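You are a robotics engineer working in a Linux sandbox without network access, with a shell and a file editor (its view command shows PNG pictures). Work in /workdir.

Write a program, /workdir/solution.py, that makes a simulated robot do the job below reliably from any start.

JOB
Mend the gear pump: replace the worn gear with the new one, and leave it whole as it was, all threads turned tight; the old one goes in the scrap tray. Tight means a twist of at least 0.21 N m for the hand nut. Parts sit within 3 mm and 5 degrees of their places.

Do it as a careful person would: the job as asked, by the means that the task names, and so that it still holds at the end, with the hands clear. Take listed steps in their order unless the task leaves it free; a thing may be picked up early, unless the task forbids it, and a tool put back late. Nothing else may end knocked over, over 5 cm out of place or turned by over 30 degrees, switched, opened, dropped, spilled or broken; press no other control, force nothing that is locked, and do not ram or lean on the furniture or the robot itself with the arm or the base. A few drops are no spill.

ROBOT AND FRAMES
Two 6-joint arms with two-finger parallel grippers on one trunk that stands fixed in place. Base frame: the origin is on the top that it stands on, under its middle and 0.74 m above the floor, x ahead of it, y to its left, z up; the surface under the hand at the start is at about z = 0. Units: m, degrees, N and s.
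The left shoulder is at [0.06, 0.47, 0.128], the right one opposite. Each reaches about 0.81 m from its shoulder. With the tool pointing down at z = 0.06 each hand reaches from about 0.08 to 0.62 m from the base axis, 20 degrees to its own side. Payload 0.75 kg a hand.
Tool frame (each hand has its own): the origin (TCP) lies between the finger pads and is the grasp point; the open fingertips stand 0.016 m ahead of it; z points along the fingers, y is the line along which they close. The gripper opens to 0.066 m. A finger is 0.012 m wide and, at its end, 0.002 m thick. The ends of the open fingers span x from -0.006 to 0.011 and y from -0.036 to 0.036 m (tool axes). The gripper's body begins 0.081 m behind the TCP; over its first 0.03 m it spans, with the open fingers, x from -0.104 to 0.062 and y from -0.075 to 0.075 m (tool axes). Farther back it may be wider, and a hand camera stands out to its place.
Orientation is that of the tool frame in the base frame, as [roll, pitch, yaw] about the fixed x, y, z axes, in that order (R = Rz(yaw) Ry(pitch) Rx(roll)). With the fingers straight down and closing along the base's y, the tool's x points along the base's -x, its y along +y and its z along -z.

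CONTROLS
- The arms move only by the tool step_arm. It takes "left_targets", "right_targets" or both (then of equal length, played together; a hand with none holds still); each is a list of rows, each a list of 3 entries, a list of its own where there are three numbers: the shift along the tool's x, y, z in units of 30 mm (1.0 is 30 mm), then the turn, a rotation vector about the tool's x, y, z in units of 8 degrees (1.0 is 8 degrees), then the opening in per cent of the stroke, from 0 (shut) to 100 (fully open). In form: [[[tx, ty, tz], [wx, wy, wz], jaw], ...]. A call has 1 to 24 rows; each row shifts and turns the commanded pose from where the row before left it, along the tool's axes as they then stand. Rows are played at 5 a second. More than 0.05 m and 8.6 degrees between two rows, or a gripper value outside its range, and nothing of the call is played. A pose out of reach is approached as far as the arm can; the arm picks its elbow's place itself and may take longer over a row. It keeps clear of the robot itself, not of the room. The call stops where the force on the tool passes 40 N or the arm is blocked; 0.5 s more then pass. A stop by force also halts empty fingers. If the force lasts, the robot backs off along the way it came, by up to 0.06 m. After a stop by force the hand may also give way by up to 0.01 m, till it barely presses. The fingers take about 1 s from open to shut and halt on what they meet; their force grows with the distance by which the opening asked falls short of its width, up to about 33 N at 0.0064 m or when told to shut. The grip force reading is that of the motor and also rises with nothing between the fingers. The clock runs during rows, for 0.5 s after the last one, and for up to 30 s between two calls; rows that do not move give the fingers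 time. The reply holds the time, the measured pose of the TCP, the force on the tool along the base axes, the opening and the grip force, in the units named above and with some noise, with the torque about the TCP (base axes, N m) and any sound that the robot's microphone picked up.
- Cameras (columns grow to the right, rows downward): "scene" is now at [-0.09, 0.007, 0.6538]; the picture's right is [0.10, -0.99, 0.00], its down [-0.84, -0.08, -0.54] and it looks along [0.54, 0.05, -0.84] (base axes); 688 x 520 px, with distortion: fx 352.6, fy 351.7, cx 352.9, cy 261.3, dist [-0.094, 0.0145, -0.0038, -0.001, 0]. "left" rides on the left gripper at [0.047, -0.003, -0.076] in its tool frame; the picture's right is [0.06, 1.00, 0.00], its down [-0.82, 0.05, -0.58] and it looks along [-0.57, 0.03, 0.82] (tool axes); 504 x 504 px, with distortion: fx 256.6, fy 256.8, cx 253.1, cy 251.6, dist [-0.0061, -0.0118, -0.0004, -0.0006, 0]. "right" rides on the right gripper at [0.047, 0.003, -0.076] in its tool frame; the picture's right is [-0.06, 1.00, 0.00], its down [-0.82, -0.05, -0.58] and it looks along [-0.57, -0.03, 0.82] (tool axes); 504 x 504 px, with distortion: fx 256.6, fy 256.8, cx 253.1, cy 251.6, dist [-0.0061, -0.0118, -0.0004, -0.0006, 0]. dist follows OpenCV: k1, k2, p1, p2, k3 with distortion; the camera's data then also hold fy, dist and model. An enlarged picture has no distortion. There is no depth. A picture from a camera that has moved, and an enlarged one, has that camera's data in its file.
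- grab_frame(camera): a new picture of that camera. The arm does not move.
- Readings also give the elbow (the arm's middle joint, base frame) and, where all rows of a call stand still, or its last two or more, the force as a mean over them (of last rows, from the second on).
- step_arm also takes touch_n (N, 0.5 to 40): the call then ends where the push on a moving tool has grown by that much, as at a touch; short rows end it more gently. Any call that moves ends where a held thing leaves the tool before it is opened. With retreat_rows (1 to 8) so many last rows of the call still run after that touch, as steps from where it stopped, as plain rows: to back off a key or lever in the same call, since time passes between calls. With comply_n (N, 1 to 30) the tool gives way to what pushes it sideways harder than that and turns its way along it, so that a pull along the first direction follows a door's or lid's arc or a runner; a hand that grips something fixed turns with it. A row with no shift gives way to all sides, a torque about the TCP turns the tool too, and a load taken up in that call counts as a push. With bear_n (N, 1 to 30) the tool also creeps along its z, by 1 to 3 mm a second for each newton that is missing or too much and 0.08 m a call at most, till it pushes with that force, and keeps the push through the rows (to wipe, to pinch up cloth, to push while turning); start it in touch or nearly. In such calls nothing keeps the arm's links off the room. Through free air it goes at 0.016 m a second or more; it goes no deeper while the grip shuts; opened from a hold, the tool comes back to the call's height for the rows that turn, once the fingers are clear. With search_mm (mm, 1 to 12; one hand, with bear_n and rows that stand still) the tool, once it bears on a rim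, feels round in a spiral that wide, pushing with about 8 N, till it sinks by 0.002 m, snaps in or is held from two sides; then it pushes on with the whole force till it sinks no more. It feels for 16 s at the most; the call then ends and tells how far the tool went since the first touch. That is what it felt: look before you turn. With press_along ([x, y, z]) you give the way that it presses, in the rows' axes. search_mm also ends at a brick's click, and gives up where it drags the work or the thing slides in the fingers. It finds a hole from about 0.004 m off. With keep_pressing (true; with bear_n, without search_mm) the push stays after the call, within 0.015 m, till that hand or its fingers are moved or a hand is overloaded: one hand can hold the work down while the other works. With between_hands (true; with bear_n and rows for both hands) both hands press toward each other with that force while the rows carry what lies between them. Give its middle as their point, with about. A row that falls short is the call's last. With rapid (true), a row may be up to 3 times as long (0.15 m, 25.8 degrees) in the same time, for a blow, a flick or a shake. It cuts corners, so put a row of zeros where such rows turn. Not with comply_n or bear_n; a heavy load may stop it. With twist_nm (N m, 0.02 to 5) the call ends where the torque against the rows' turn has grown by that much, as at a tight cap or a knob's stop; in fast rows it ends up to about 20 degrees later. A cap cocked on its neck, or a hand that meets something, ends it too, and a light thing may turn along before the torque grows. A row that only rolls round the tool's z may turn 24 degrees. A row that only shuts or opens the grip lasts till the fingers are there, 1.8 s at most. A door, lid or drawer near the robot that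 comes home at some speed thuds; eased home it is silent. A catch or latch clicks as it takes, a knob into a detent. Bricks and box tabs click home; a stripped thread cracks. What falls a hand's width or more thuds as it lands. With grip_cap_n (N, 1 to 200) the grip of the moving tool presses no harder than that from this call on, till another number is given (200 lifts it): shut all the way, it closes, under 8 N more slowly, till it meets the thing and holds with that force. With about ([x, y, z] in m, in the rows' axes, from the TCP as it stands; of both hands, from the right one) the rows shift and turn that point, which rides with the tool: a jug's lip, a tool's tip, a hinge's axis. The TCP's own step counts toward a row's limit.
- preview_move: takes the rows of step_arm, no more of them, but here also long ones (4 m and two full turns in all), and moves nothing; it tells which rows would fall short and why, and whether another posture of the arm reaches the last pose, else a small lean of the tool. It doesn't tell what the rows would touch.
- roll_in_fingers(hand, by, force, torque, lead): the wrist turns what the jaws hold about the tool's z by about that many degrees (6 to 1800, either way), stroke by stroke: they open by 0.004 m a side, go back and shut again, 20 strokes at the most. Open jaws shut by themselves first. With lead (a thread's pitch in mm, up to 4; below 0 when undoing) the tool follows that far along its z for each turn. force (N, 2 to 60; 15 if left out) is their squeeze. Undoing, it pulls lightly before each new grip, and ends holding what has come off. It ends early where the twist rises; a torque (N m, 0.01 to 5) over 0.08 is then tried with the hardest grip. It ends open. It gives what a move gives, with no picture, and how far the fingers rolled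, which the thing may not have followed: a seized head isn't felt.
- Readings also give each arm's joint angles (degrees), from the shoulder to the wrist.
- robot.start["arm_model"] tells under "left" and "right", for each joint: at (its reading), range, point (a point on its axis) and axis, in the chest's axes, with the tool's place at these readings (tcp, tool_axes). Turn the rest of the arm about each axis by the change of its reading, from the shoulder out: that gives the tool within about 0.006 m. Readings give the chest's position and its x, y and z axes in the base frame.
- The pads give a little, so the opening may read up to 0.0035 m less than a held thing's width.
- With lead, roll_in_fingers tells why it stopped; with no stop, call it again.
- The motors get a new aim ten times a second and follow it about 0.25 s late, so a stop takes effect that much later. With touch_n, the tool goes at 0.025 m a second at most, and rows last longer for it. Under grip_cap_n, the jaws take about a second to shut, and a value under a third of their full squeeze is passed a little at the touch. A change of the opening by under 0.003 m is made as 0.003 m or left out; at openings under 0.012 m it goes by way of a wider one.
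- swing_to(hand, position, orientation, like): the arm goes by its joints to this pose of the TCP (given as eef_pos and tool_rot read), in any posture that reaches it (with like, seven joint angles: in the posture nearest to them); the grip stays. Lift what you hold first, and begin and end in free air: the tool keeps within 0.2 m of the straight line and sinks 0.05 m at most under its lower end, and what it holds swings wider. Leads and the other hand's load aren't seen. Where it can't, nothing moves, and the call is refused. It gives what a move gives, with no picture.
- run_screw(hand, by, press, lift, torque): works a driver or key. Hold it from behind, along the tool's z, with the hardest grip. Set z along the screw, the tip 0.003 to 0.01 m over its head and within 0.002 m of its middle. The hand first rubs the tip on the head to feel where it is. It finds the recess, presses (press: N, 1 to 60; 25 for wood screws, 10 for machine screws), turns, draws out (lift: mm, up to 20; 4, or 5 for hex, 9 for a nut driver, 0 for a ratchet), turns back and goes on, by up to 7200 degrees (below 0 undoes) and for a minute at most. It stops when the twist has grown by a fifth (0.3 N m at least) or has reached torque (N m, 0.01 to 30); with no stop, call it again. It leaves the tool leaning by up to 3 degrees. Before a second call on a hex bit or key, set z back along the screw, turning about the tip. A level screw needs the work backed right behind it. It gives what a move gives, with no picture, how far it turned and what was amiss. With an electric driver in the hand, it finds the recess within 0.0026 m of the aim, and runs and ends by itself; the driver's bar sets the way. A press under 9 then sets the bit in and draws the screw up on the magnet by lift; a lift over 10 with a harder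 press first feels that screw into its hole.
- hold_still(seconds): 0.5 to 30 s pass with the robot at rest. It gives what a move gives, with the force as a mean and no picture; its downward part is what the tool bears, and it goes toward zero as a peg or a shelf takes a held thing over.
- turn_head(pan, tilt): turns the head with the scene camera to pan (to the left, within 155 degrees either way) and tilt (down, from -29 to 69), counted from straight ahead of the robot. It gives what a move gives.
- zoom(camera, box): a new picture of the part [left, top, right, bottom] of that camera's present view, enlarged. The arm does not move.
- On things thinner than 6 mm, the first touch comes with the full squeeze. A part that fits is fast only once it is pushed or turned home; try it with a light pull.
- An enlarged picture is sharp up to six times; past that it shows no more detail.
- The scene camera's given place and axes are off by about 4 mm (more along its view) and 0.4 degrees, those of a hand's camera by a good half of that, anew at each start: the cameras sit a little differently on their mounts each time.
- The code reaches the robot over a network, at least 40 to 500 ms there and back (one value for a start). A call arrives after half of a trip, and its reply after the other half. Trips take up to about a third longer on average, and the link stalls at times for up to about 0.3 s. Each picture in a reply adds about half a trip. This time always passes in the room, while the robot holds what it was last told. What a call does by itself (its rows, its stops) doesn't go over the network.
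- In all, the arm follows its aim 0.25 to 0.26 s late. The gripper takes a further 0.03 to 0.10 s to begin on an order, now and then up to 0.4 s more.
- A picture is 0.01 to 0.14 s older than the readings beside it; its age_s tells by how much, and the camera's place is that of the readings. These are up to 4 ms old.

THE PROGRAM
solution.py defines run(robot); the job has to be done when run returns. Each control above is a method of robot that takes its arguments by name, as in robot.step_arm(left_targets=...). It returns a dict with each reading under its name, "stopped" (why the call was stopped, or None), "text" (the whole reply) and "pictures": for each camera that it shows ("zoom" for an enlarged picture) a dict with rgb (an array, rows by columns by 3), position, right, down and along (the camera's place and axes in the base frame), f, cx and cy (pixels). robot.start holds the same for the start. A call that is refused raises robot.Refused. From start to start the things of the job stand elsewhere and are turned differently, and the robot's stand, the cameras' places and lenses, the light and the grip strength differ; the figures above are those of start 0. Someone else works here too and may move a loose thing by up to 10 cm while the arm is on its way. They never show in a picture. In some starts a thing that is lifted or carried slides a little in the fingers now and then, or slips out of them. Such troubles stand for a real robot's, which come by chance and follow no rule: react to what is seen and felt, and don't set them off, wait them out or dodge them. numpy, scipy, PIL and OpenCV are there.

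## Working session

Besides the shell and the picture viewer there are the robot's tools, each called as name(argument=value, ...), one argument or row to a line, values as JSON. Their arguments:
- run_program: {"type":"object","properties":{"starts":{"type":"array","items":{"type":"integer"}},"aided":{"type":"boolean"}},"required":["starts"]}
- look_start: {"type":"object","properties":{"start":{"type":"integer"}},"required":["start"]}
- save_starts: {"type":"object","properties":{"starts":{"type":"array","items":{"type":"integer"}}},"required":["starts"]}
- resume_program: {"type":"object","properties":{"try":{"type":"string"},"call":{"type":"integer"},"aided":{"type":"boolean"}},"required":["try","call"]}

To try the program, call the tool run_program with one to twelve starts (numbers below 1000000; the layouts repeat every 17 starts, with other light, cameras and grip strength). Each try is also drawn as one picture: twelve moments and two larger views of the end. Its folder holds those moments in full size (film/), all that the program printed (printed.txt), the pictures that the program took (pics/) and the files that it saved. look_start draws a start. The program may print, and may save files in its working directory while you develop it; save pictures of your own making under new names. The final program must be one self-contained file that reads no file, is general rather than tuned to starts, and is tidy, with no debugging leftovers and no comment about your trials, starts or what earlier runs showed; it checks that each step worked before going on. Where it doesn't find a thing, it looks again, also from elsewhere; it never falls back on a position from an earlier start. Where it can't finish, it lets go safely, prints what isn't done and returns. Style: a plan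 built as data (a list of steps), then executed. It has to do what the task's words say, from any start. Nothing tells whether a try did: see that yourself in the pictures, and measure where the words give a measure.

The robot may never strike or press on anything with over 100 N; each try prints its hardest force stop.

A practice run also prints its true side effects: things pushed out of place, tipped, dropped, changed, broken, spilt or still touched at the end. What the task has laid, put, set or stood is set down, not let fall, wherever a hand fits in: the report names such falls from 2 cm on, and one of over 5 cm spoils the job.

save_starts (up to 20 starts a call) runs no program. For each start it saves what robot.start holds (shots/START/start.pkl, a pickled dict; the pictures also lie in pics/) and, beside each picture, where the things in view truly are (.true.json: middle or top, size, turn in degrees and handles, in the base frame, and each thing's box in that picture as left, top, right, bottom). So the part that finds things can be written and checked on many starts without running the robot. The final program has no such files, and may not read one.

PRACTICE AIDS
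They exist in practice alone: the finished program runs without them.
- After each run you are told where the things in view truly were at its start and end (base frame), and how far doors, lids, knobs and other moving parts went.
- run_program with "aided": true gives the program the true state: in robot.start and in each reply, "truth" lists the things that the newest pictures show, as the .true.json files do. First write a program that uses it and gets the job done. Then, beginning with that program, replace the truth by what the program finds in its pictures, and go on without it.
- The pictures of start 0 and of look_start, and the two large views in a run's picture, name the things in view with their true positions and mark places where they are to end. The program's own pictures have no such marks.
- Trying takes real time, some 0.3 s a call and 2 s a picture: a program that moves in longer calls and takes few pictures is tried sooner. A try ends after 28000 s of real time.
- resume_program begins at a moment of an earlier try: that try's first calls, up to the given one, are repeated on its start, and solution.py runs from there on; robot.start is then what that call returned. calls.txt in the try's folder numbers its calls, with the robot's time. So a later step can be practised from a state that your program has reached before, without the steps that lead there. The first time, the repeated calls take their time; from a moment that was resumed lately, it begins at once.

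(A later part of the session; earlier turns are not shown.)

View /workdir/work/m0.png

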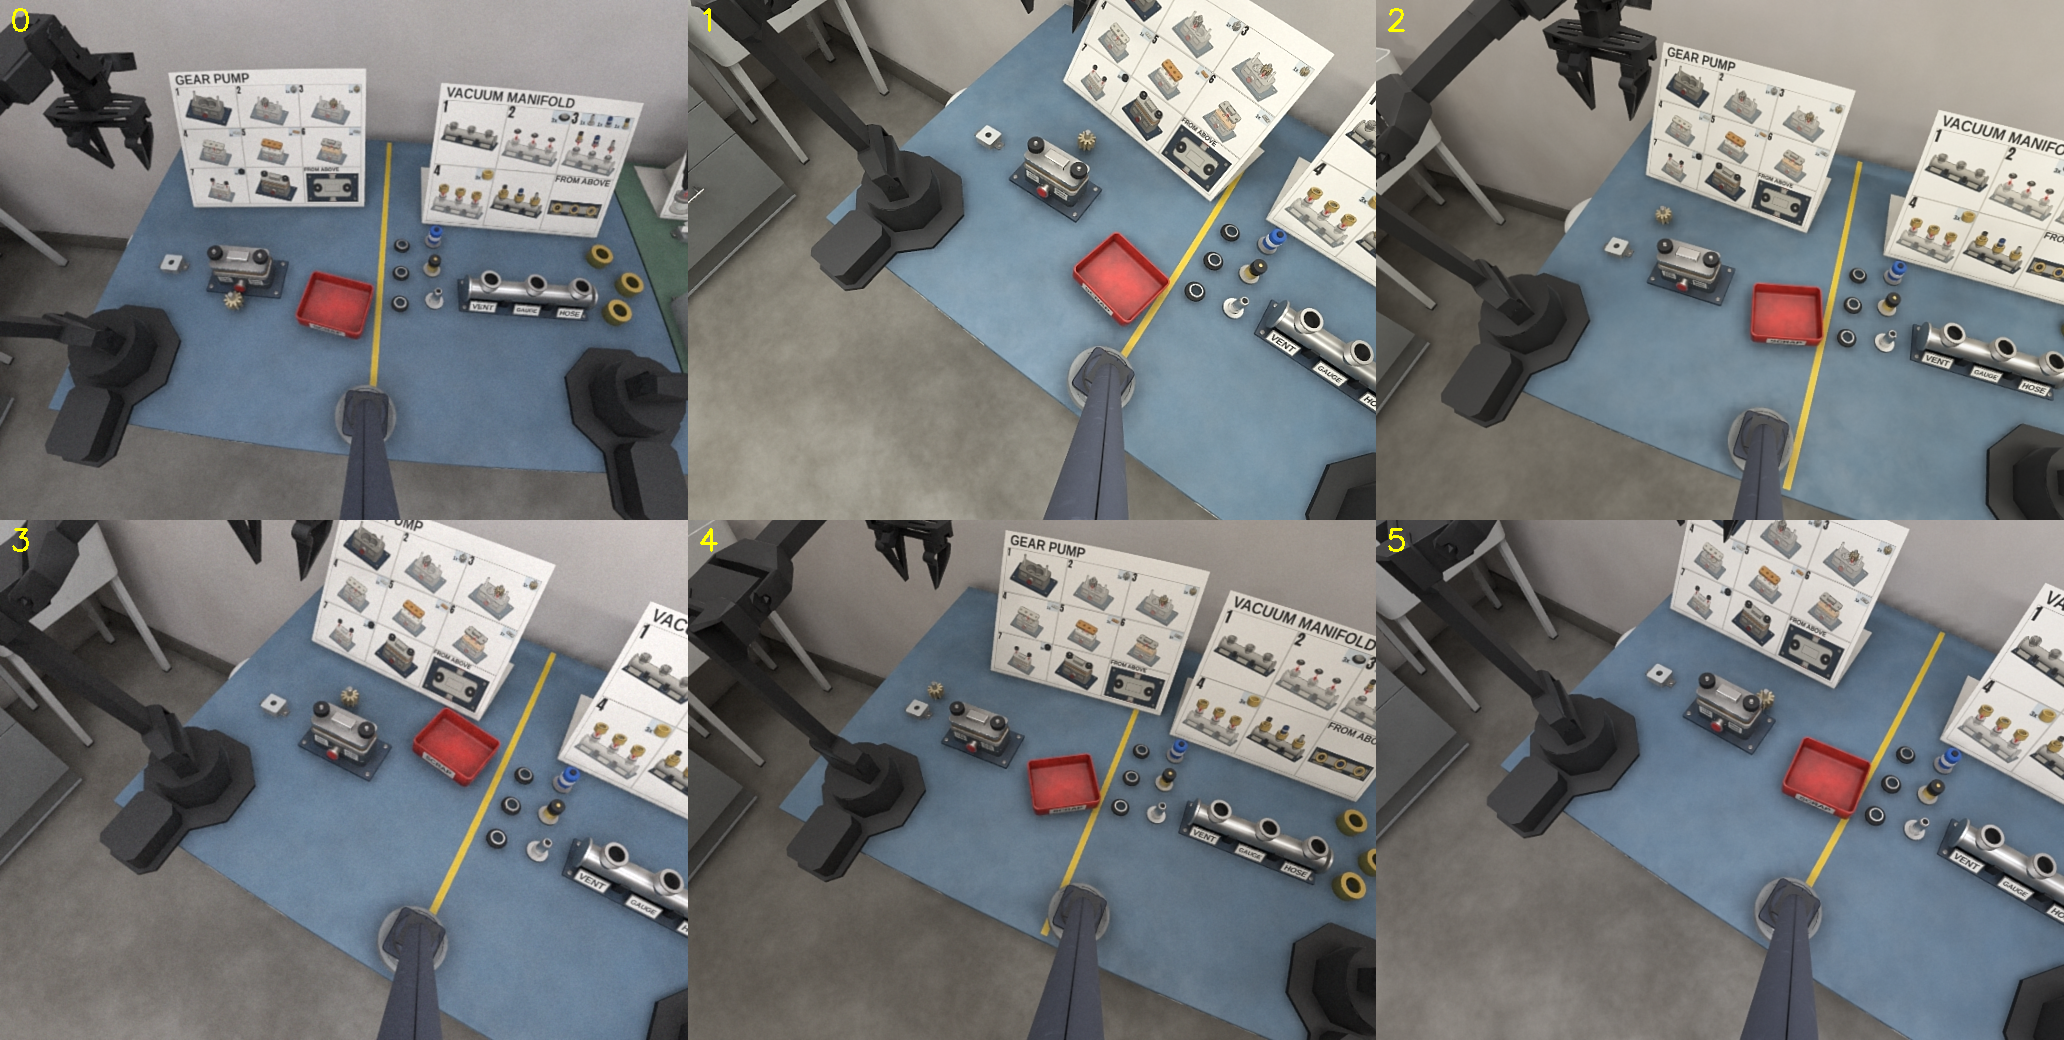

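View /workdir/work/m1.png

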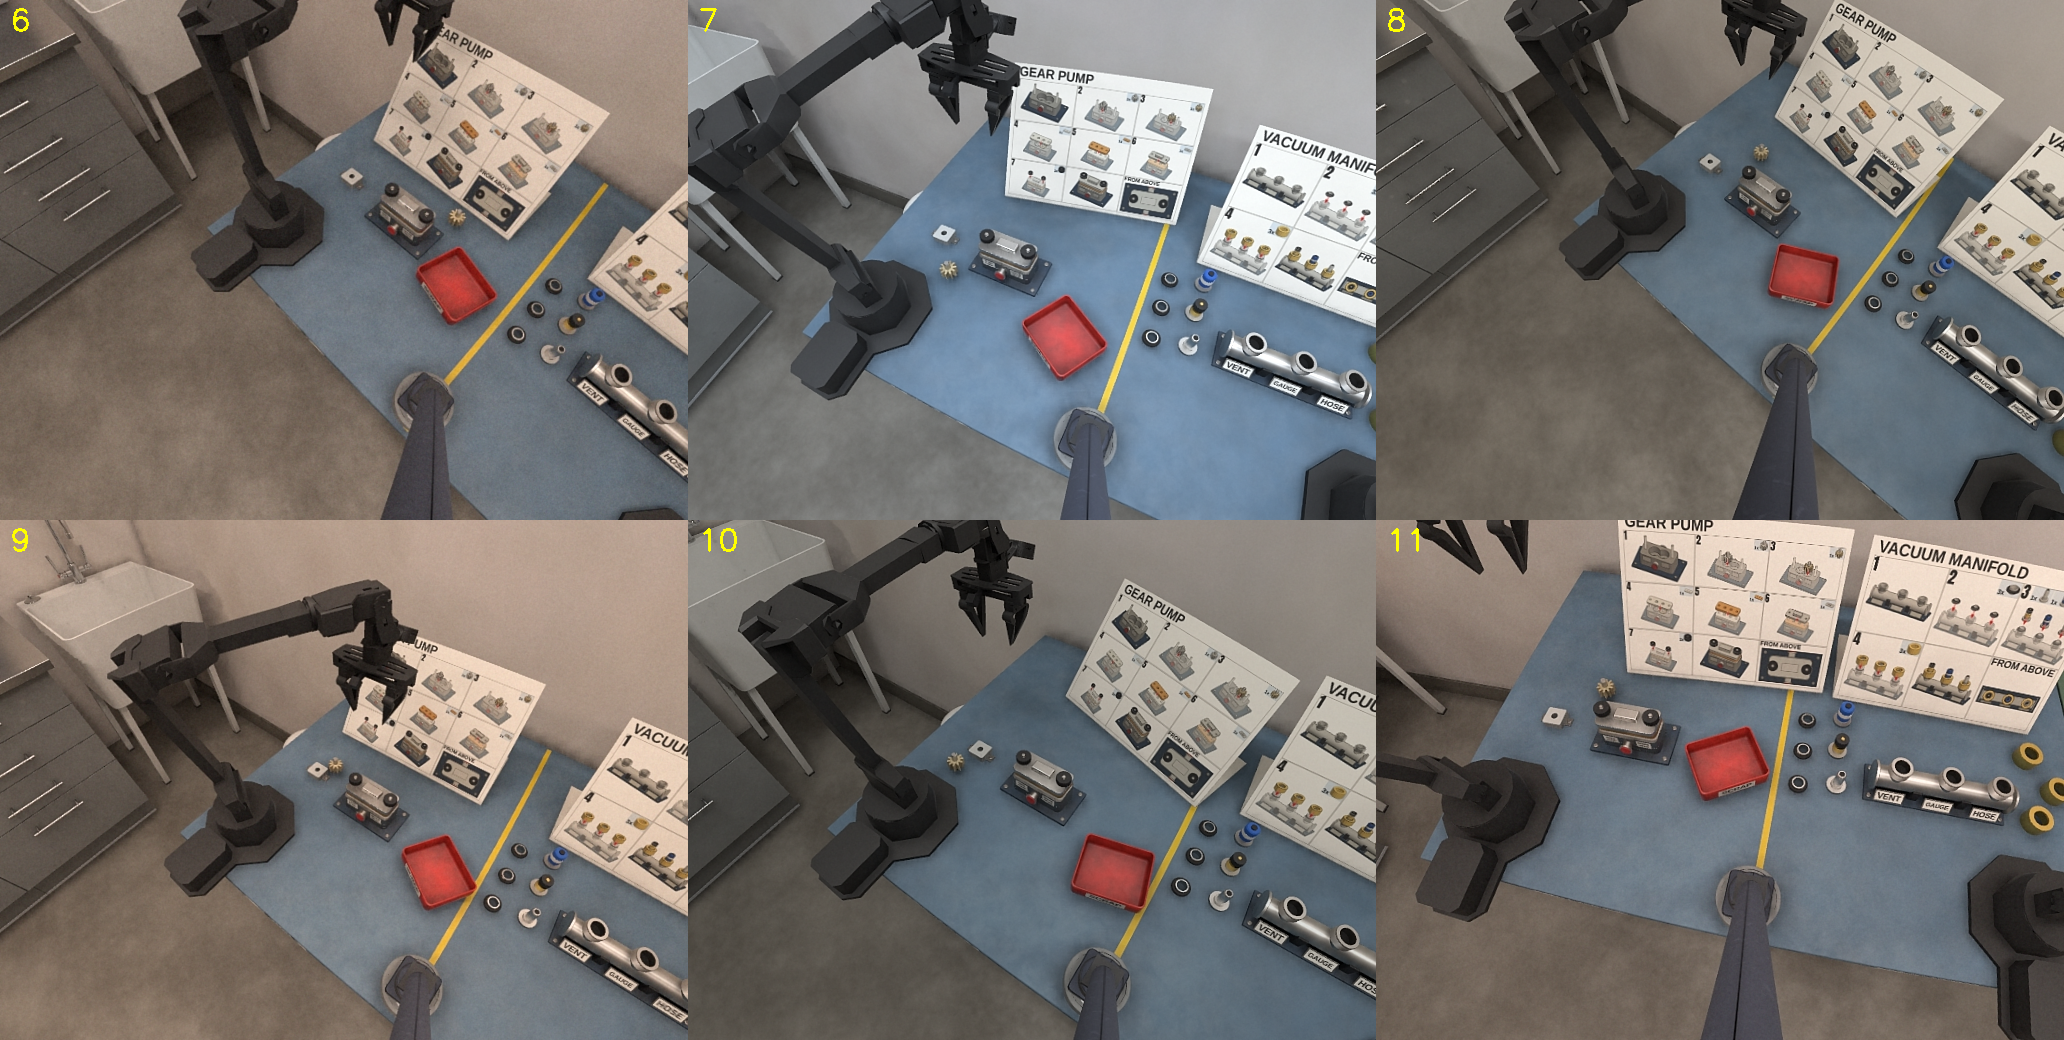

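View /workdir/work/m2.png

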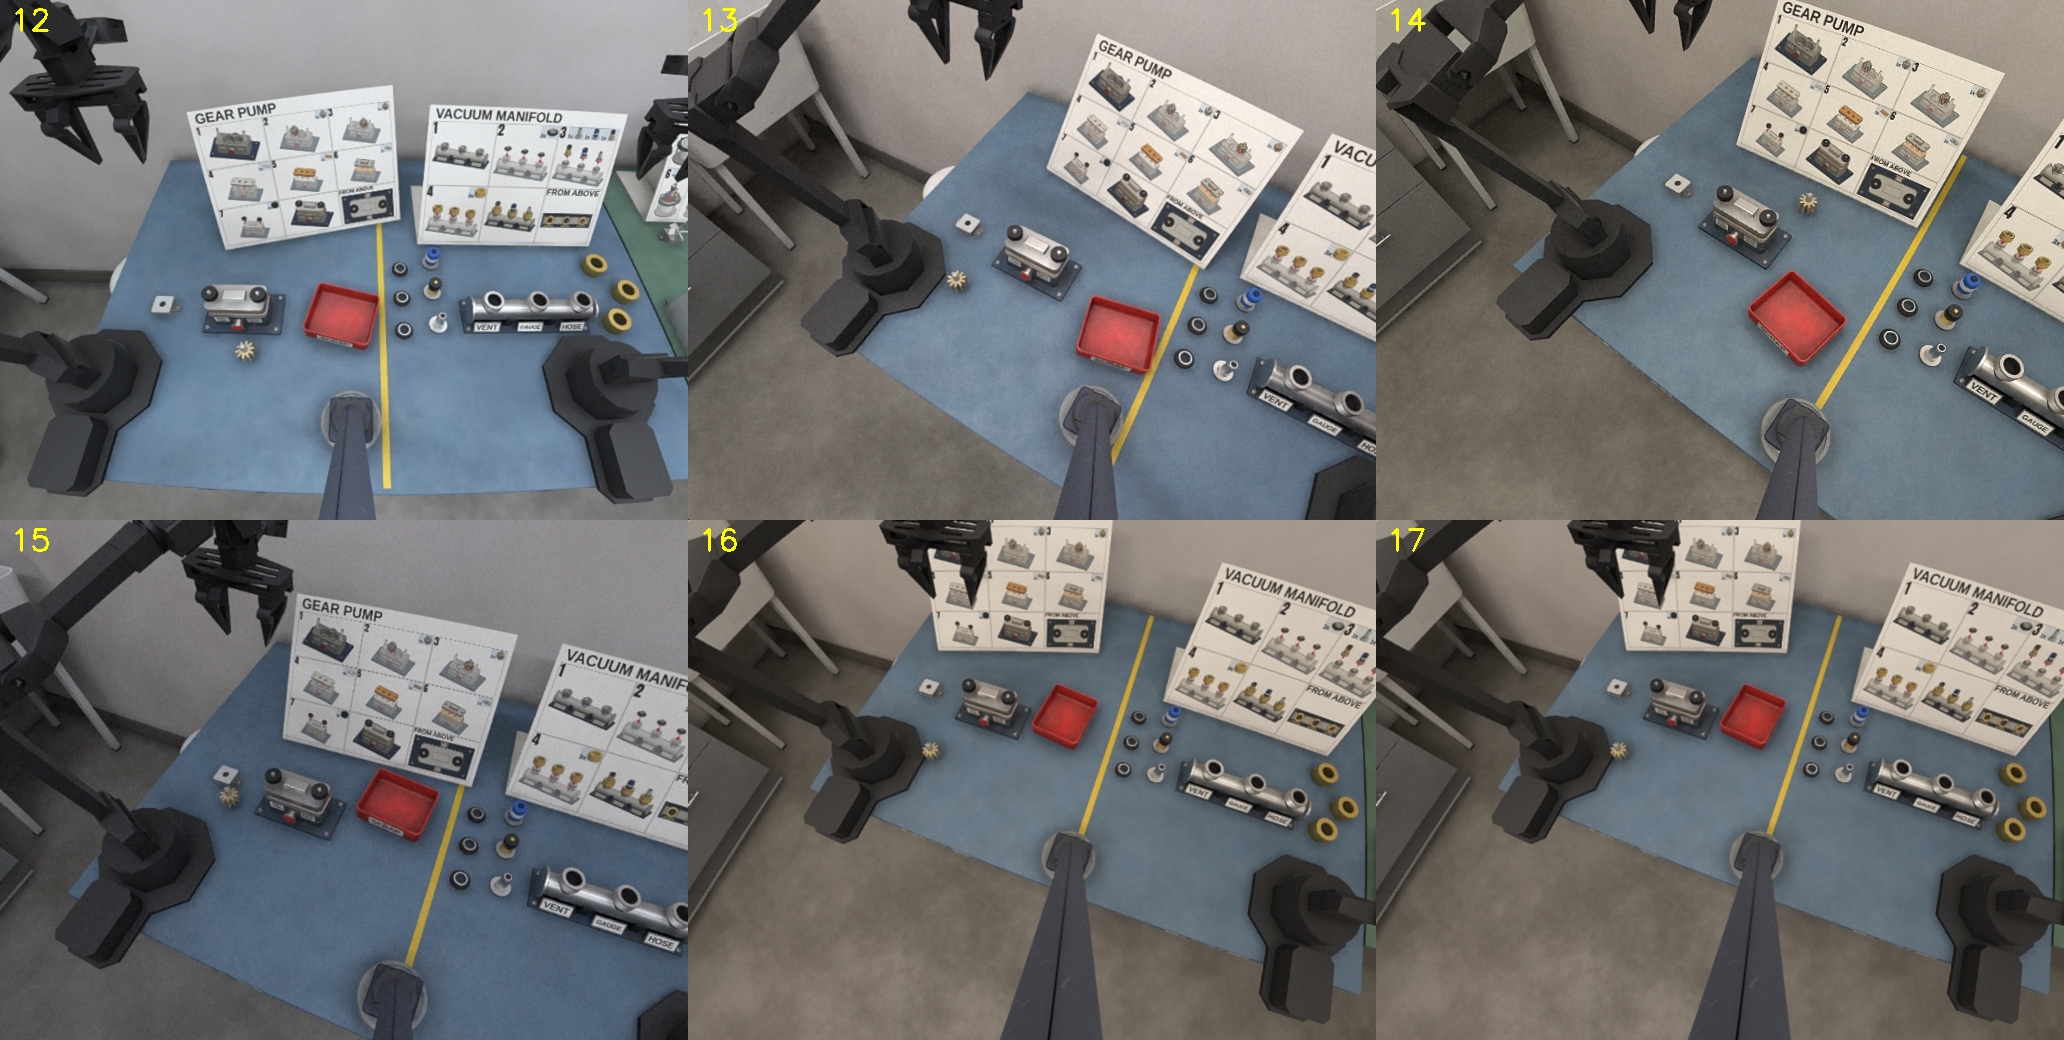

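```bash
cd /workdir && python3 -c "
import json,pickle
for i in range(17):
    d=pickle.load(open(f'shots/{i}/start.pkl','rb'))
    print('---',i,d['left_eef_pos'],d['right_eef_pos'],d['head pan, tilt'],d['pictures']['scene']['position'], d['chest position'], d['arm_model']['left']['point'][0])
    seen=[]
    for c in ['scene','left','right']:
        for t in json.load(open(f'shots/{i}/pics/000_{c}.true.json'))['things']:
            k=(t['name'],t.get('centre',t.get('top')),t['size'],t['yaw'],t.get('tilt'))
            if k not in seen: seen.append(k)
    for k in seen: print('  ',*k)
"
```

```text
--- 0 [0.3062, 0.4228, 0.2768] [0.3004, -0.4701, 0.3261] [5.7, 57.2] [-0.09    0.007   0.6538] [0.0, 0.0001, 0.1281] [0.06, 0.47, -0.048]
   new gear [0.191, 0.278, 0.025] [0.036, 0.034, 0.05] -36.0 0
   wear plate [0.26, 0.272, 0.052] [0.114, 0.048, 0.008] -90.0 0
   bearing plate [0.26, 0.272, 0.061] [0.114, 0.051, 0.01] -90.0 0
   pump cover [0.26, 0.272, 0.077] [0.114, 0.054, 0.021] -90.0 0
   hand nut [0.26, 0.318, 0.084] [0.03, 0.03, 0.017] -90.0 0
   hand nut [0.26, 0.226, 0.084] [0.03, 0.03, 0.017] -90.0 0
   scrap tray [0.206, 0.076, 0.004] [0.124, 0.104] -100.0 None
   stirrer gland [0.262, -0.669, 0.077] [0.026, 0.026, 0.046] -90.0 0
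   stem thermometer [0.2, -0.669, 0.049] [0.034, 0.034, 0.09] -90.0 0
   leaflet [0.556, 0.26, 0.133] [0.42, 0.193, 0.265] -84.0 0
   leaflet [0.539, -0.308, 0.133] [0.42, 0.193, 0.265] -90.0 0
   paddle stirrer [0.475, -0.765, 0.09] [0.051, 0.051, 0.18] -90.0 0
   scrap tray [0.206, 0.076, 0.018] [0.13, 0.11, 0.035] -100.0 0
--- 1 [0.2822, 0.3095, 0.3342] [0.3008, -0.4699, 0.3259] [36.8, 66.7] [-0.1126  0.0354  0.6431] [-0.0, 0.0001, 0.1281] [0.06, 0.47, -0.048]
   new gear [0.371, 0.276, 0.025] [0.036, 0.034, 0.05] -87.0 0
   wear plate [0.26, 0.272, 0.052] [0.114, 0.048, 0.008] -90.0 0
   bearing plate [0.26, 0.272, 0.061] [0.114, 0.051, 0.01] -90.0 0
   pump cover [0.26, 0.272, 0.077] [0.114, 0.054, 0.021] -90.0 0
   hand nut [0.26, 0.318, 0.084] [0.03, 0.03, 0.017] -90.0 0
   hand nut [0.26, 0.226, 0.084] [0.03, 0.03, 0.017] -90.0 0
   scrap tray [0.163, 0.066, 0.004] [0.124, 0.104] -101.0 None
   stirrer gland [0.262, -0.669, 0.077] [0.026, 0.026, 0.046] -90.0 0
   stem thermometer [0.2, -0.669, 0.049] [0.034, 0.034, 0.09] -90.0 0
   leaflet [0.539, -0.308, 0.133] [0.42, 0.193, 0.265] -90.0 0
   leaflet [0.548, 0.195, 0.133] [0.42, 0.193, 0.265] -102.0 0
   scrap tray [0.163, 0.066, 0.018] [0.13, 0.11, 0.035] -101.0 0
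   paddle stirrer [0.475, -0.765, 0.09] [0.051, 0.051, 0.18] -90.0 0
--- 2 [0.3158, 0.34, 0.3361] [0.3006, -0.4699, 0.3263] [19.4, 56.3] [-0.0926  0.0237  0.655 ] [0.0001, 0.0001, 0.128] [0.06, 0.47, -0.048]
   new gear [0.375, 0.333, 0.025] [0.036, 0.034, 0.05] 86.0 0
   wear plate [0.26, 0.222, 0.052] [0.114, 0.048, 0.008] -90.0 0
   bearing plate [0.26, 0.222, 0.061] [0.114, 0.051, 0.01] -90.0 0
   pump cover [0.26, 0.222, 0.077] [0.114, 0.054, 0.021] -90.0 0
   hand nut [0.26, 0.268, 0.084] [0.03, 0.03, 0.017] -90.0 0
   hand nut [0.26, 0.176, 0.084] [0.03, 0.03, 0.017] -90.0 0
   scrap tray [0.232, 0.017, 0.004] [0.124, 0.104] -76.0 None
   leaflet [0.539, -0.358, 0.133] [0.42, 0.193, 0.265] -90.0 0
   stirrer gland [0.262, -0.719, 0.077] [0.026, 0.026, 0.046] -90.0 0
   stem thermometer [0.2, -0.719, 0.049] [0.034, 0.034, 0.09] -90.0 0
   leaflet [0.566, 0.221, 0.133] [0.42, 0.193, 0.265] -97.0 0
   vent plug [0.315, -0.168, 0.024] [0.036, 0.036, 0.047] -90.0 0
   hose nozzle [0.24, -0.172, 0.024] [0.036, 0.036, 0.048] -90.0 0
   vacuum sensor [0.39, -0.172, 0.026] [0.036, 0.036, 0.052] -90.0 0
--- 3 [0.247, 0.3377, 0.3693] [0.3005, -0.4698, 0.3261] [30.8, 61.2] [-0.1034  0.0337  0.6491] [0.0002, -0.0001, 0.1282] [0.06, 0.47, -0.048]
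   new gear [0.355, 0.317, 0.025] [0.036, 0.034, 0.05] 89.0 0
   wear plate [0.26, 0.272, 0.052] [0.114, 0.048, 0.008] -90.0 0
   bearing plate [0.26, 0.272, 0.061] [0.114, 0.051, 0.01] -90.0 0
   pump cover [0.26, 0.272, 0.077] [0.114, 0.054, 0.021] -90.0 0
   hand nut [0.26, 0.318, 0.084] [0.03, 0.03, 0.017] -90.0 0
   hand nut [0.26, 0.226, 0.084] [0.03, 0.03, 0.017] -90.0 0
   scrap tray [0.357, 0.085, 0.004] [0.124, 0.104] -101.0 None
   stirrer gland [0.262, -0.669, 0.077] [0.026, 0.026, 0.046] -90.0 0
   stem thermometer [0.2, -0.669, 0.049] [0.034, 0.034, 0.09] -90.0 0
   leaflet [0.539, -0.308, 0.133] [0.42, 0.193, 0.265] -90.0 0
   leaflet [0.556, 0.274, 0.133] [0.42, 0.193, 0.265] -93.0 0
--- 4 [0.3716, 0.4686, 0.2829] [0.301, -0.4697, 0.3264] [24.4, 61.6] [-0.1004  0.0271  0.6486] [-0.0, -0.0001, 0.128] [0.06, 0.47, -0.048]
   new gear [0.326, 0.478, 0.025] [0.036, 0.034, 0.05] 168.0 0
   wear plate [0.26, 0.322, 0.052] [0.114, 0.048, 0.008] -90.0 0
   bearing plate [0.26, 0.322, 0.061] [0.114, 0.051, 0.01] -90.0 0
   pump cover [0.26, 0.322, 0.077] [0.114, 0.054, 0.021] -90.0 0
   hand nut [0.26, 0.368, 0.084] [0.03, 0.03, 0.017] -90.0 0
   hand nut [0.26, 0.276, 0.084] [0.03, 0.03, 0.017] -90.0 0
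   scrap tray [0.222, 0.119, 0.004] [0.124, 0.104] -58.0 None
   stirrer gland [0.262, -0.619, 0.077] [0.026, 0.026, 0.046] -90.0 0
   stem thermometer [0.2, -0.619, 0.049] [0.034, 0.034, 0.09] -90.0 0
   leaflet [0.564, 0.203, 0.133] [0.42, 0.193, 0.265] -85.0 0
   leaflet [0.539, -0.258, 0.133] [0.42, 0.193, 0.265] -90.0 0
   head plate [0.152, -0.745, 0.022] [0.147, 0.144, 0.044] 90.0 0
--- 5 [0.3001, 0.3336, 0.3505] [0.3006, -0.4697, 0.3259] [32.8, 64.8] [-0.1083  0.0333  0.6451] [0.0002, -0.0001, 0.1281] [0.06, 0.47, -0.048]
   new gear [0.323, 0.23, 0.025] [0.036, 0.034, 0.05] 57.0 0
   wear plate [0.26, 0.272, 0.052] [0.114, 0.048, 0.008] -90.0 0
   bearing plate [0.26, 0.272, 0.061] [0.114, 0.051, 0.01] -90.0 0
   pump cover [0.26, 0.272, 0.077] [0.114, 0.054, 0.021] -90.0 0
   hand nut [0.26, 0.318, 0.084] [0.03, 0.03, 0.017] -90.0 0
   hand nut [0.26, 0.226, 0.084] [0.03, 0.03, 0.017] -90.0 0
   scrap tray [0.239, 0.055, 0.004] [0.124, 0.104] -83.0 None
   stirrer gland [0.262, -0.669, 0.077] [0.026, 0.026, 0.046] -90.0 0
   stem thermometer [0.2, -0.669, 0.049] [0.034, 0.034, 0.09] -90.0 0
   leaflet [0.536, 0.34, 0.133] [0.42, 0.193, 0.265] -91.0 0
   leaflet [0.539, -0.308, 0.133] [0.42, 0.193, 0.265] -90.0 0
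   scrap tray [0.239, 0.055, 0.018] [0.13, 0.11, 0.035] -83.0 0
--- 6 [0.3952, 0.4336, 0.2888] [0.3008, -0.4701, 0.3263] [45.1, 62.4] [-0.1146  0.0457  0.6477] [0.0, 0.0, 0.128] [0.06, 0.47, -0.048]
   new gear [0.346, 0.195, 0.025] [0.036, 0.034, 0.05] -98.0 0
   wear plate [0.26, 0.272, 0.052] [0.114, 0.048, 0.008] -90.0 0
   bearing plate [0.26, 0.272, 0.061] [0.114, 0.051, 0.01] -90.0 0
   pump cover [0.26, 0.272, 0.077] [0.114, 0.054, 0.021] -90.0 0
   hand nut [0.26, 0.318, 0.084] [0.03, 0.03, 0.017] -90.0 0
   hand nut [0.26, 0.226, 0.084] [0.03, 0.03, 0.017] -90.0 0
   scrap tray [0.217, 0.099, 0.004] [0.124, 0.104] -107.0 None
   leaflet [0.496, 0.29, 0.133] [0.42, 0.193, 0.265] -91.0 0
   stirrer gland [0.262, -0.669, 0.077] [0.026, 0.026, 0.046] -90.0 0
   stem thermometer [0.2, -0.669, 0.049] [0.034, 0.034, 0.09] -90.0 0
   leaflet [0.539, -0.308, 0.133] [0.42, 0.193, 0.265] -90.0 0
--- 7 [0.3229, 0.3466, 0.3057] [0.3002, -0.4697, 0.3264] [25.1, 56.4] [-0.0955  0.0303  0.6549] [0.0002, 0.0002, 0.1281] [0.06, 0.47, -0.048]
   new gear [0.187, 0.378, 0.025] [0.036, 0.034, 0.05] -165.0 0
   wear plate [0.26, 0.272, 0.052] [0.114, 0.048, 0.008] -90.0 0
   bearing plate [0.26, 0.272, 0.061] [0.114, 0.051, 0.01] -90.0 0
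   pump cover [0.26, 0.272, 0.077] [0.114, 0.054, 0.021] -90.0 0
   hand nut [0.26, 0.318, 0.084] [0.03, 0.03, 0.017] -90.0 0
   hand nut [0.26, 0.226, 0.084] [0.03, 0.03, 0.017] -90.0 0
   scrap tray [0.155, 0.102, 0.004] [0.124, 0.104] -121.0 None
   stirrer gland [0.262, -0.669, 0.077] [0.026, 0.026, 0.046] -90.0 0
   stem thermometer [0.2, -0.669, 0.049] [0.034, 0.034, 0.09] -90.0 0
   leaflet [0.578, 0.197, 0.133] [0.42, 0.193, 0.265] -78.0 0
   leaflet [0.539, -0.308, 0.133] [0.42, 0.193, 0.265] -90.0 0
   scrap tray [0.155, 0.102, 0.018] [0.13, 0.11, 0.035] -121.0 0
   paddle stirrer [0.475, -0.765, 0.09] [0.051, 0.051, 0.18] -90.0 0
--- 8 [0.3625, 0.3934, 0.253] [0.3005, -0.4698, 0.3266] [41.7, 65.6] [-0.1148  0.0402  0.6443] [-0.0, 0.0001, 0.1278] [0.06, 0.47, -0.048]
   new gear [0.369, 0.367, 0.025] [0.036, 0.034, 0.05] -126.0 0
   wear plate [0.26, 0.272, 0.052] [0.114, 0.048, 0.008] -90.0 0
   bearing plate [0.26, 0.272, 0.061] [0.114, 0.051, 0.01] -90.0 0
   pump cover [0.26, 0.272, 0.077] [0.114, 0.054, 0.021] -90.0 0
   hand nut [0.26, 0.318, 0.084] [0.03, 0.03, 0.017] -90.0 0
   hand nut [0.26, 0.226, 0.084] [0.03, 0.03, 0.017] -90.0 0
   scrap tray [0.174, 0.094, 0.004] [0.124, 0.104] -63.0 None
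   stirrer gland [0.262, -0.669, 0.077] [0.026, 0.026, 0.046] -90.0 0
   leaflet [0.574, 0.209, 0.133] [0.42, 0.193, 0.265] -99.0 0
   stem thermometer [0.2, -0.669, 0.049] [0.034, 0.034, 0.09] -90.0 0
   leaflet [0.539, -0.308, 0.133] [0.42, 0.193, 0.265] -90.0 0
   scrap tray [0.174, 0.094, 0.018] [0.13, 0.11, 0.035] -63.0 0
--- 9 [0.3068, 0.3183, 0.2537] [0.3002, -0.4703, 0.326] [37.9, 52.1] [-0.1002  0.0465  0.6603] [0.0001, -0.0, 0.1281] [0.06, 0.47, -0.048]
   new gear [0.303, 0.414, 0.025] [0.036, 0.034, 0.05] 166.0 0
   wear plate [0.26, 0.272, 0.052] [0.114, 0.048, 0.008] -90.0 0
   bearing plate [0.26, 0.272, 0.061] [0.114, 0.051, 0.01] -90.0 0
   pump cover [0.26, 0.272, 0.077] [0.114, 0.054, 0.021] -90.0 0
   hand nut [0.26, 0.318, 0.084] [0.03, 0.03, 0.017] -90.0 0
   hand nut [0.26, 0.226, 0.084] [0.03, 0.03, 0.017] -90.0 0
   scrap tray [0.214, 0.071, 0.004] [0.124, 0.104] -124.0 None
   leaflet [0.524, 0.283, 0.133] [0.42, 0.193, 0.265] -89.0 0
   stirrer gland [0.262, -0.669, 0.077] [0.026, 0.026, 0.046] -90.0 0
   stem thermometer [0.2, -0.669, 0.049] [0.034, 0.034, 0.09] -90.0 0
   scrap tray [0.214, 0.071, 0.018] [0.13, 0.11, 0.035] -124.0 0
   leaflet [0.539, -0.308, 0.133] [0.42, 0.193, 0.265] -90.0 0
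   centring ring [0.298, -0.052, 0.007] [0.036, 0.036, 0.014] -90.0 0
   centring ring [0.37, -0.052, 0.007] [0.036, 0.036, 0.014] -90.0 0
--- 10 [0.3733, 0.4571, 0.2527] [0.3003, -0.4697, 0.3258] [33.3, 55.0] [-0.0991  0.04    0.6566] [-0.0, 0.0, 0.1281] [0.06, 0.47, -0.048]
   new gear [0.207, 0.463, 0.025] [0.036, 0.034, 0.05] 67.0 0
   wear plate [0.26, 0.272, 0.052] [0.114, 0.048, 0.008] -90.0 0
   bearing plate [0.26, 0.272, 0.061] [0.114, 0.051, 0.01] -90.0 0
   pump cover [0.26, 0.272, 0.077] [0.114, 0.054, 0.021] -90.0 0
   hand nut [0.26, 0.318, 0.084] [0.03, 0.03, 0.017] -90.0 0
   hand nut [0.26, 0.226, 0.084] [0.03, 0.03, 0.017] -90.0 0
   scrap tray [0.178, 0.065, 0.004] [0.124, 0.104] -76.0 None
   stirrer gland [0.262, -0.669, 0.077] [0.026, 0.026, 0.046] -90.0 0
   stem thermometer [0.2, -0.669, 0.049] [0.034, 0.034, 0.09] -90.0 0
   leaflet [0.539, -0.308, 0.133] [0.42, 0.193, 0.265] -90.0 0
   leaflet [0.561, 0.157, 0.133] [0.42, 0.193, 0.265] -108.0 0
--- 11 [0.2801, 0.3894, 0.3557] [0.3006, -0.4695, 0.3265] [11.8, 63.9] [-0.0987  0.0127  0.646 ] [0.0001, 0.0001, 0.1279] [0.06, 0.47, -0.048]
   new gear [0.352, 0.363, 0.025] [0.036, 0.034, 0.05] -134.0 0
   wear plate [0.26, 0.272, 0.052] [0.114, 0.048, 0.008] -90.0 0
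   bearing plate [0.26, 0.272, 0.061] [0.114, 0.051, 0.01] -90.0 0
   pump cover [0.26, 0.272, 0.077] [0.114, 0.054, 0.021] -90.0 0
   hand nut [0.26, 0.318, 0.084] [0.03, 0.03, 0.017] -90.0 0
   hand nut [0.26, 0.226, 0.084] [0.03, 0.03, 0.017] -90.0 0
   scrap tray [0.235, 0.084, 0.004] [0.124, 0.104] -59.0 None
   stirrer gland [0.262, -0.669, 0.077] [0.026, 0.026, 0.046] -90.0 0
   stem thermometer [0.2, -0.669, 0.049] [0.034, 0.034, 0.09] -90.0 0
   leaflet [0.539, -0.308, 0.133] [0.42, 0.193, 0.265] -90.0 0
   leaflet [0.529, 0.142, 0.133] [0.42, 0.193, 0.265] -86.0 0
--- 12 [0.2744, 0.3167, 0.3657] [0.3005, -0.4703, 0.3263] [0.5, 56.6] [-8.890e-02  6.000e-04  6.546e-01] [-0.0001, -0.0001, 0.128] [0.06, 0.47, -0.048]
   new gear [0.122, 0.2, 0.025] [0.036, 0.034, 0.05] -38.0 0
   wear plate [0.21, 0.222, 0.052] [0.114, 0.048, 0.008] -90.0 0
   bearing plate [0.21, 0.222, 0.061] [0.114, 0.051, 0.01] -90.0 0
   pump cover [0.21, 0.222, 0.077] [0.114, 0.054, 0.021] -90.0 0
   hand nut [0.21, 0.268, 0.084] [0.03, 0.03, 0.017] -90.0 0
   hand nut [0.21, 0.176, 0.084] [0.03, 0.03, 0.017] -90.0 0
   scrap tray [0.202, 0.021, 0.004] [0.124, 0.104] -104.0 None
   leaflet [0.489, -0.358, 0.133] [0.42, 0.193, 0.265] -90.0 0
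   stirrer gland [0.212, -0.719, 0.077] [0.026, 0.026, 0.046] -90.0 0
   stem thermometer [0.15, -0.719, 0.049] [0.034, 0.034, 0.09] -90.0 0
   leaflet [0.511, 0.115, 0.133] [0.42, 0.193, 0.265] -76.0 0
   vacuum sensor [0.34, -0.172, 0.026] [0.036, 0.036, 0.052] -90.0 0
   vent plug [0.265, -0.168, 0.024] [0.036, 0.036, 0.047] -90.0 0
   hose nozzle [0.19, -0.172, 0.024] [0.036, 0.036, 0.048] -90.0 0
   paddle stirrer [0.425, -0.815, 0.09] [0.051, 0.051, 0.18] -90.0 0
--- 13 [0.2417, 0.3418, 0.3842] [0.3006, -0.47, 0.3261] [29.7, 59.7] [-0.1013  0.0335  0.6508] [-0.0, -0.0001, 0.128] [0.06, 0.47, -0.048]
   new gear [0.095, 0.33, 0.025] [0.036, 0.034, 0.05] -78.0 0
   wear plate [0.21, 0.222, 0.052] [0.114, 0.048, 0.008] -90.0 0
   bearing plate [0.21, 0.222, 0.061] [0.114, 0.051, 0.01] -90.0 0
   pump cover [0.21, 0.222, 0.077] [0.114, 0.054, 0.021] -90.0 0
   hand nut [0.21, 0.268, 0.084] [0.03, 0.03, 0.017] -90.0 0
   hand nut [0.21, 0.176, 0.084] [0.03, 0.03, 0.017] -90.0 0
   scrap tray [0.154, 0.021, 0.004] [0.124, 0.104] -78.0 None
   leaflet [0.489, -0.358, 0.133] [0.42, 0.193, 0.265] -90.0 0
   vacuum sensor [0.34, -0.172, 0.026] [0.036, 0.036, 0.052] -90.0 0
   vent plug [0.265, -0.168, 0.024] [0.036, 0.036, 0.047] -90.0 0
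   hose nozzle [0.19, -0.172, 0.024] [0.036, 0.036, 0.048] -90.0 0
--- 14 [0.2886, 0.4344, 0.3364] [0.3006, -0.4699, 0.3261] [36.0, 60.1] [-0.1057  0.0395  0.6504] [0.0002, -0.0, 0.128] [0.06, 0.47, -0.048]
   new gear [0.377, 0.204, 0.025] [0.036, 0.034, 0.05] 109.0 0
   wear plate [0.26, 0.272, 0.052] [0.114, 0.048, 0.008] -90.0 0
   bearing plate [0.26, 0.272, 0.061] [0.114, 0.051, 0.01] -90.0 0
   pump cover [0.26, 0.272, 0.077] [0.114, 0.054, 0.021] -90.0 0
   hand nut [0.26, 0.318, 0.084] [0.03, 0.03, 0.017] -90.0 0
   hand nut [0.26, 0.226, 0.084] [0.03, 0.03, 0.017] -90.0 0
   scrap tray [0.161, 0.097, 0.004] [0.124, 0.104] -102.0 None
   stirrer gland [0.262, -0.669, 0.077] [0.026, 0.026, 0.046] -90.0 0
   stem thermometer [0.2, -0.669, 0.049] [0.034, 0.034, 0.09] -90.0 0
   leaflet [0.539, -0.308, 0.133] [0.42, 0.193, 0.265] -90.0 0
   leaflet [0.55, 0.219, 0.133] [0.42, 0.193, 0.265] -86.0 0
--- 15 [0.3414, 0.3673, 0.3238] [0.3005, -0.4701, 0.3259] [21.5, 53.7] [-0.091   0.0272  0.6582] [0.0001, -0.0, 0.128] [0.06, 0.47, -0.048]
   new gear [0.221, 0.405, 0.025] [0.036, 0.034, 0.05] 63.0 0
   wear plate [0.26, 0.272, 0.052] [0.114, 0.048, 0.008] -90.0 0
   bearing plate [0.26, 0.272, 0.061] [0.114, 0.051, 0.01] -90.0 0
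   pump cover [0.26, 0.272, 0.077] [0.114, 0.054, 0.021] -90.0 0
   hand nut [0.26, 0.318, 0.084] [0.03, 0.03, 0.017] -90.0 0
   hand nut [0.26, 0.226, 0.084] [0.03, 0.03, 0.017] -90.0 0
   scrap tray [0.329, 0.097, 0.004] [0.124, 0.104] -96.0 None
   stirrer gland [0.262, -0.669, 0.077] [0.026, 0.026, 0.046] -90.0 0
   stem thermometer [0.2, -0.669, 0.049] [0.034, 0.034, 0.09] -90.0 0
   leaflet [0.519, 0.186, 0.133] [0.42, 0.193, 0.265] -87.0 0
   leaflet [0.539, -0.308, 0.133] [0.42, 0.193, 0.265] -90.0 0
   scrap tray [0.329, 0.097, 0.018] [0.13, 0.11, 0.035] -96.0 0
--- 16 [0.2783, 0.313, 0.3031] [0.3005, -0.4695, 0.3259] [21.4, 67.7] [-0.1063  0.021   0.642 ] [-0.0001, 0.0, 0.1281] [0.06, 0.47, -0.048]
   new gear [0.113, 0.351, 0.025] [0.036, 0.034, 0.05] -113.0 0
   wear plate [0.26, 0.272, 0.052] [0.114, 0.048, 0.008] -90.0 0
   bearing plate [0.26, 0.272, 0.061] [0.114, 0.051, 0.01] -90.0 0
   pump cover [0.26, 0.272, 0.077] [0.114, 0.054, 0.021] -90.0 0
   hand nut [0.26, 0.318, 0.084] [0.03, 0.03, 0.017] -90.0 0
   hand nut [0.26, 0.226, 0.084] [0.03, 0.03, 0.017] -90.0 0
   scrap tray [0.303, 0.109, 0.004] [0.124, 0.104] 173.0 None
   stirrer gland [0.262, -0.669, 0.077] [0.026, 0.026, 0.046] -90.0 0
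   stem thermometer [0.2, -0.669, 0.049] [0.034, 0.034, 0.09] -90.0 0
   leaflet [0.552, 0.323, 0.133] [0.42, 0.193, 0.265] -71.0 0
   scrap tray [0.303, 0.109, 0.018] [0.13, 0.11, 0.035] 173.0 0
   leaflet [0.539, -0.308, 0.133] [0.42, 0.193, 0.265] -90.0 0
```

```bash
cd /workdir && cat > solution.py <<'EOF'
import numpy as np, cv2

def proj(p, X):
    d = np.asarray(X) - p['position']
    x, y, z = d @ p['right'], d @ p['down'], d @ p['along']
    x, y = x / z, y / z
    k1, k2, p1, p2, k3 = p['dist']
    r2 = x * x + y * y
    s = 1 + k1 * r2 + k2 * r2 * r2
    return np.array([p['f'] * (x * s + 2 * p1 * x * y + p2 * (r2 + 2 * x * x)) + p['cx'], p['fy'] * (y * s + p1 * (r2 + 2 * y * y) + 2 * p2 * x * y) + p['cy']])

def run(robot):
    print([k for k in dir(robot) if not k.startswith('_')])
    print(robot.start.get('truth'))
    for r in range(3):
        for c in range(3):
            x0 = 170 + 8 * r + c * (64 - 3 * r)
            y0 = 80 + r * 42
            z = robot.zoom(camera='scene', box=[x0, y0, x0 + 70, y0 + 50])
    print({k: (v if k != 'pictures' else None) for k, v in z.items()})
    print({k: (v if k != 'rgb' else v.shape) for k, v in z['pictures']['zoom'].items()})
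    robot.zoom(camera='scene', box=[195, 235, 300, 315])
    robot.zoom(camera='scene', box=[140, 235, 210, 290])
    robot.zoom(camera='left', box=[0, 0, 210, 160])
    robot.zoom(camera='left', box=[230, 40, 330, 130])
    robot.zoom(camera='left', box=[165, 335, 285, 435])
    robot.zoom(camera='left', box=[165, 270, 275, 350])
EOF
```

```text
(no output)
```

run_program(
  starts=[0],
  aided=true,
)

```text
start 0: the program ran to its end; ended at 3 s after 15 calls; force stops 0; side effects: none; picture: runs/002_start0/film.png
truly, at the start (base frame, m): new gear middle [0.191, 0.278, 0.025], turned -36.0 degrees; wear plate middle [0.26, 0.272, 0.052], turned -90.0 degrees; bearing plate middle [0.26, 0.272, 0.061], turned -90.0 degrees; pump cover middle [0.26, 0.272, 0.077], turned -90.0 degrees; hand nut middle [0.26, 0.318, 0.084], turned -90.0 degrees; hand nut middle [0.26, 0.226, 0.084], turned -90.0 degrees; scrap tray top [0.206, 0.076, 0.004], turned -100.0 degrees; stirrer gland middle [0.262, -0.669, 0.077], turned -90.0 degrees; stem thermometer middle [0.2, -0.669, 0.049], turned -90.0 degrees; leaflet middle [0.556, 0.26, 0.133], turned -84.0 degrees; leaflet middle [0.539, -0.308, 0.133], turned -90.0 degrees; paddle stirrer middle [0.475, -0.765, 0.09], turned -90.0 degrees; scrap tray middle [0.206, 0.076, 0.018], turned -100.0 degrees
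truly, at the end (base frame, m): new gear middle [0.191, 0.278, 0.025], turned -36.0 degrees; wear plate middle [0.26, 0.272, 0.052], turned -90.0 degrees; bearing plate middle [0.26, 0.272, 0.061], turned -90.0 degrees; pump cover middle [0.26, 0.272, 0.077], turned -90.0 degrees; hand nut middle [0.26, 0.318, 0.084], turned -90.0 degrees; hand nut middle [0.26, 0.226, 0.084], turned -90.0 degrees; scrap tray top [0.206, 0.076, 0.004], turned -100.0 degrees; stirrer gland middle [0.262, -0.669, 0.077], turned -90.0 degrees; stem thermometer middle [0.2, -0.669, 0.049], turned -90.0 degrees; leaflet middle [0.556, 0.26, 0.133], turned -84.0 degrees; leaflet middle [0.539, -0.308, 0.133], turned -90.0 degrees; paddle stirrer middle [0.475, -0.765, 0.09], turned -90.0 degrees; scrap tray middle [0.206, 0.076, 0.018], turned -100.0 degrees
: [0.0, 0.265]}, {'name': 'paddle stirrer', 'centre': [0.475, -0.765, 0.09], 'size': [0.051, 0.051, 0.18], 'yaw': -90.0, 'tilt': 0, 'foot_top_z': [0.0, 0.18]}, {'name': 'scrap tray', 'centre': [0.206, 0.076, 0.018], 'size': [0.13, 0.11, 0.035], 'yaw': -100.0, 'tilt': 0, 'foot_top_z': [0.0, 0.035]}]
{'stopped': None, 'text': '9.76 times; it has an f, cx and cy of its own', '9.76 times; it has an f, cx and cy of its own': '', 'truth': [{'name': 'new gear', 'centre': [0.191, 0.278, 0.025], 'size': [0.036, 0.034, 0.05], 'yaw': -36.0, 'tilt': 0, 'foot_top_z': [0.0, 0.05]}, {'name': 'wear plate', 'centre': [0.26, 0.272, 0.052], 'size': [0.114, 0.048, 0.008], 'yaw': -90.0, 'tilt': 0, 'foot_top_z': [0.048, 0.056]}, {'name': 'bearing plate', 'centre': [0.26, 0.272, 0.061], 'size': [0.114, 0.051, 0.01], 'yaw': -90.0, 'tilt': 0, 'foot_top_z': [0.056, 0.066]}, {'name': 'pump cover', 'centre': [0.26, 0.272, 0.077], 'size': [0.114, 0.054, 0.021], 'yaw':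 -90.0, 'tilt': 0, 'foot_top_z': [0.066, 0.087]}, {'name': 'hand nut', 'centre': [0.26, 0.318, 0.084], 'size': [0.03, 0.03, 0.017], 'yaw': -90.0, 'tilt': 0, 'foot_top_z': [0.075, 0.092]}, {'name': 'hand nut', 'centre': [0.26, 0.226, 0.084], 'size': [0.03, 0.03, 0.017], 'yaw': -90.0, 'tilt': 0, 'foot_top_z': [0.075, 0.092]}, {'name': 'scrap tray', 'top': [0.206, 0.076, 0.004], 'size': [0.124, 0.104], 'yaw': -100.0}, {'name': 'stirrer gland', 'centre': [0.262, -0.669, 0.077], 'size': [0.026, 0.026, 0.046], 'yaw': -90.0, 'tilt': 0, 'foot_top_z': [0.054, 0.1]}, {'name': 'stem thermometer', 'centre': [0.2, -0.669, 0.049], 'size': [0.034, 0.034, 0.09], 'yaw': -90.0, 'tilt': 0, 'foot_top_z': [0.004, 0.094]}, {'name': 'leaflet', 'centre': [0.556, 0.26, 0.133], 'size': [0.42, 0.193, 0.265], 'yaw': -84.0, 'tilt': 0, 'foot_top_z': [0.0, 0.265]}, {'name': 'leaflet', 'centre': [0.539, -0.308, 0.133], 'size': [0.42, 0.193, 0.265], 'yaw': -90.0, 'tilt': 0, 'foot_top_z': [0.0, 0.265]}, {'name': 'paddle stirrer', 'centre': [0.475, -0.765, 0.09], 'size': [0.051, 0.051, 0.18], 'yaw': -90.0, 'tilt': 0, 'foot_top_z': [0.0, 0.18]}, {'name': 'scrap tray', 'centre': [0.206, 0.076, 0.018], 'size': [0.13, 0.11, 0.035], 'yaw': -100.0, 'tilt': 0, 'foot_top_z': [0.0, 0.035]}], 'pictures': None}
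{'position': array([-0.09  ,  0.007 ,  0.6538]), 'right': array([ 0.0999, -0.995 ,  0.    ]), 'down': array([-0.8365, -0.084 , -0.5415]), 'along': array([ 0.5388,  0.0541, -0.8407]), 'f': 3442.4, 'cx': 499.7, 'cy': 968.0, 'age_s': 0.017, 'rgb': (516, 688, 3)}
```

```bash
cd /workdir && ls -R runs | head -90; head -c 600 runs/002_start0/printed.txt; cat runs/002_start0/calls.txt; python3 -c "
import cv2,numpy as np,glob
fs=sorted(glob.glob('runs/002_start0/pics/*zoom*.png'))
print(fs)
ims=[cv2.resize(cv2.imread(f),(688,516)) for f in fs]
cv2.imwrite('work/leaf.png',np.vstack([np.hstack(ims[i:i+3]) for i in (0,3,6)]))
cv2.imwrite('work/parts.png',np.vstack([np.hstack(ims[i:i+3]) for i in (9,12)]))
"
```

```text
runs:
002_start0

runs/002_start0:
calls.txt
film
film.png
pics
printed.txt
solution.py

runs/002_start0/film:
00_0s.png
01_0s.png
02_0s.png
03_0s.png
04_0s.png
05_0s.png
06_3s.png
07_3s.png
08_3s.png
09_3s.png
10_3s.png
11_3s.png

runs/002_start0/pics:
000_left.json
000_left.png
000_right.json
000_right.png
000_scene.json
000_scene.png
001_zoom.json
001_zoom.png
002_zoom.json
002_zoom.png
003_zoom.json
003_zoom.png
004_zoom.json
004_zoom.png
005_zoom.json
005_zoom.png
006_zoom.json
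006_zoom.png
007_zoom.json
007_zoom.png
008_zoom.json
008_zoom.png
009_zoom.json
009_zoom.png
010_zoom.json
010_zoom.png
011_zoom.json
011_zoom.png
012_zoom.json
012_zoom.png
013_zoom.json
013_zoom.png
014_zoom.json
014_zoom.png
015_zoom.json
015_zoom.png
['Refused', 'start']
[{'name': 'new gear', 'centre': [0.191, 0.278, 0.025], 'size': [0.036, 0.034, 0.05], 'yaw': -36.0, 'tilt': 0, 'foot_top_z': [0.0, 0.05]}, {'name': 'wear plate', 'centre': [0.26, 0.272, 0.052], 'size': [0.114, 0.048, 0.008], 'yaw': -90.0, 'tilt': 0, 'foot_top_z': [0.048, 0.056]}, {'name': 'bearing plate', 'centre': [0.26, 0.272, 0.061], 'size': [0.114, 0.051, 0.01], 'yaw': -90.0, 'tilt': 0, 'foot_top_z': [0.056, 0.066]}, {'name': 'pump cover', 'centre': [0.26, 0.272, 0.077], 'size': [0.114, 0.054, 0.021], 'yaw': -90.0, 'tilt': 0, 'foot_top_z': [0.066, 0.087]}, {'name': 'han1 0.1 s zoom
2 0.3 s zoom
3 0.5 s zoom
4 0.7 s zoom
5 0.8 s zoom
6 1.0 s zoom
7 1.2 s zoom
8 1.4 s zoom
9 1.6 s zoom
10 1.8 s zoom
11 1.9 s zoom
12 2.1 s zoom
13 2.3 s zoom
14 2.5 s zoom
15 2.7 s zoom
['runs/002_start0/pics/001_zoom.png', 'runs/002_start0/pics/002_zoom.png', 'runs/002_start0/pics/003_zoom.png', 'runs/002_start0/pics/004_zoom.png', 'runs/002_start0/pics/005_zoom.png', 'runs/002_start0/pics/006_zoom.png', 'runs/002_start0/pics/007_zoom.png', 'runs/002_start0/pics/008_zoom.png', 'runs/002_start0/pics/009_zoom.png', 'runs/002_start0/pics/010_zoom.png', 'runs/002_start0/pics/011_zoom.png', 'runs/002_start0/pics/012_zoom.png', 'runs/002_start0/pics/013_zoom.png', 'runs/002_start0/pics/014_zoom.png', 'runs/002_start0/pics/015_zoom.png']
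```

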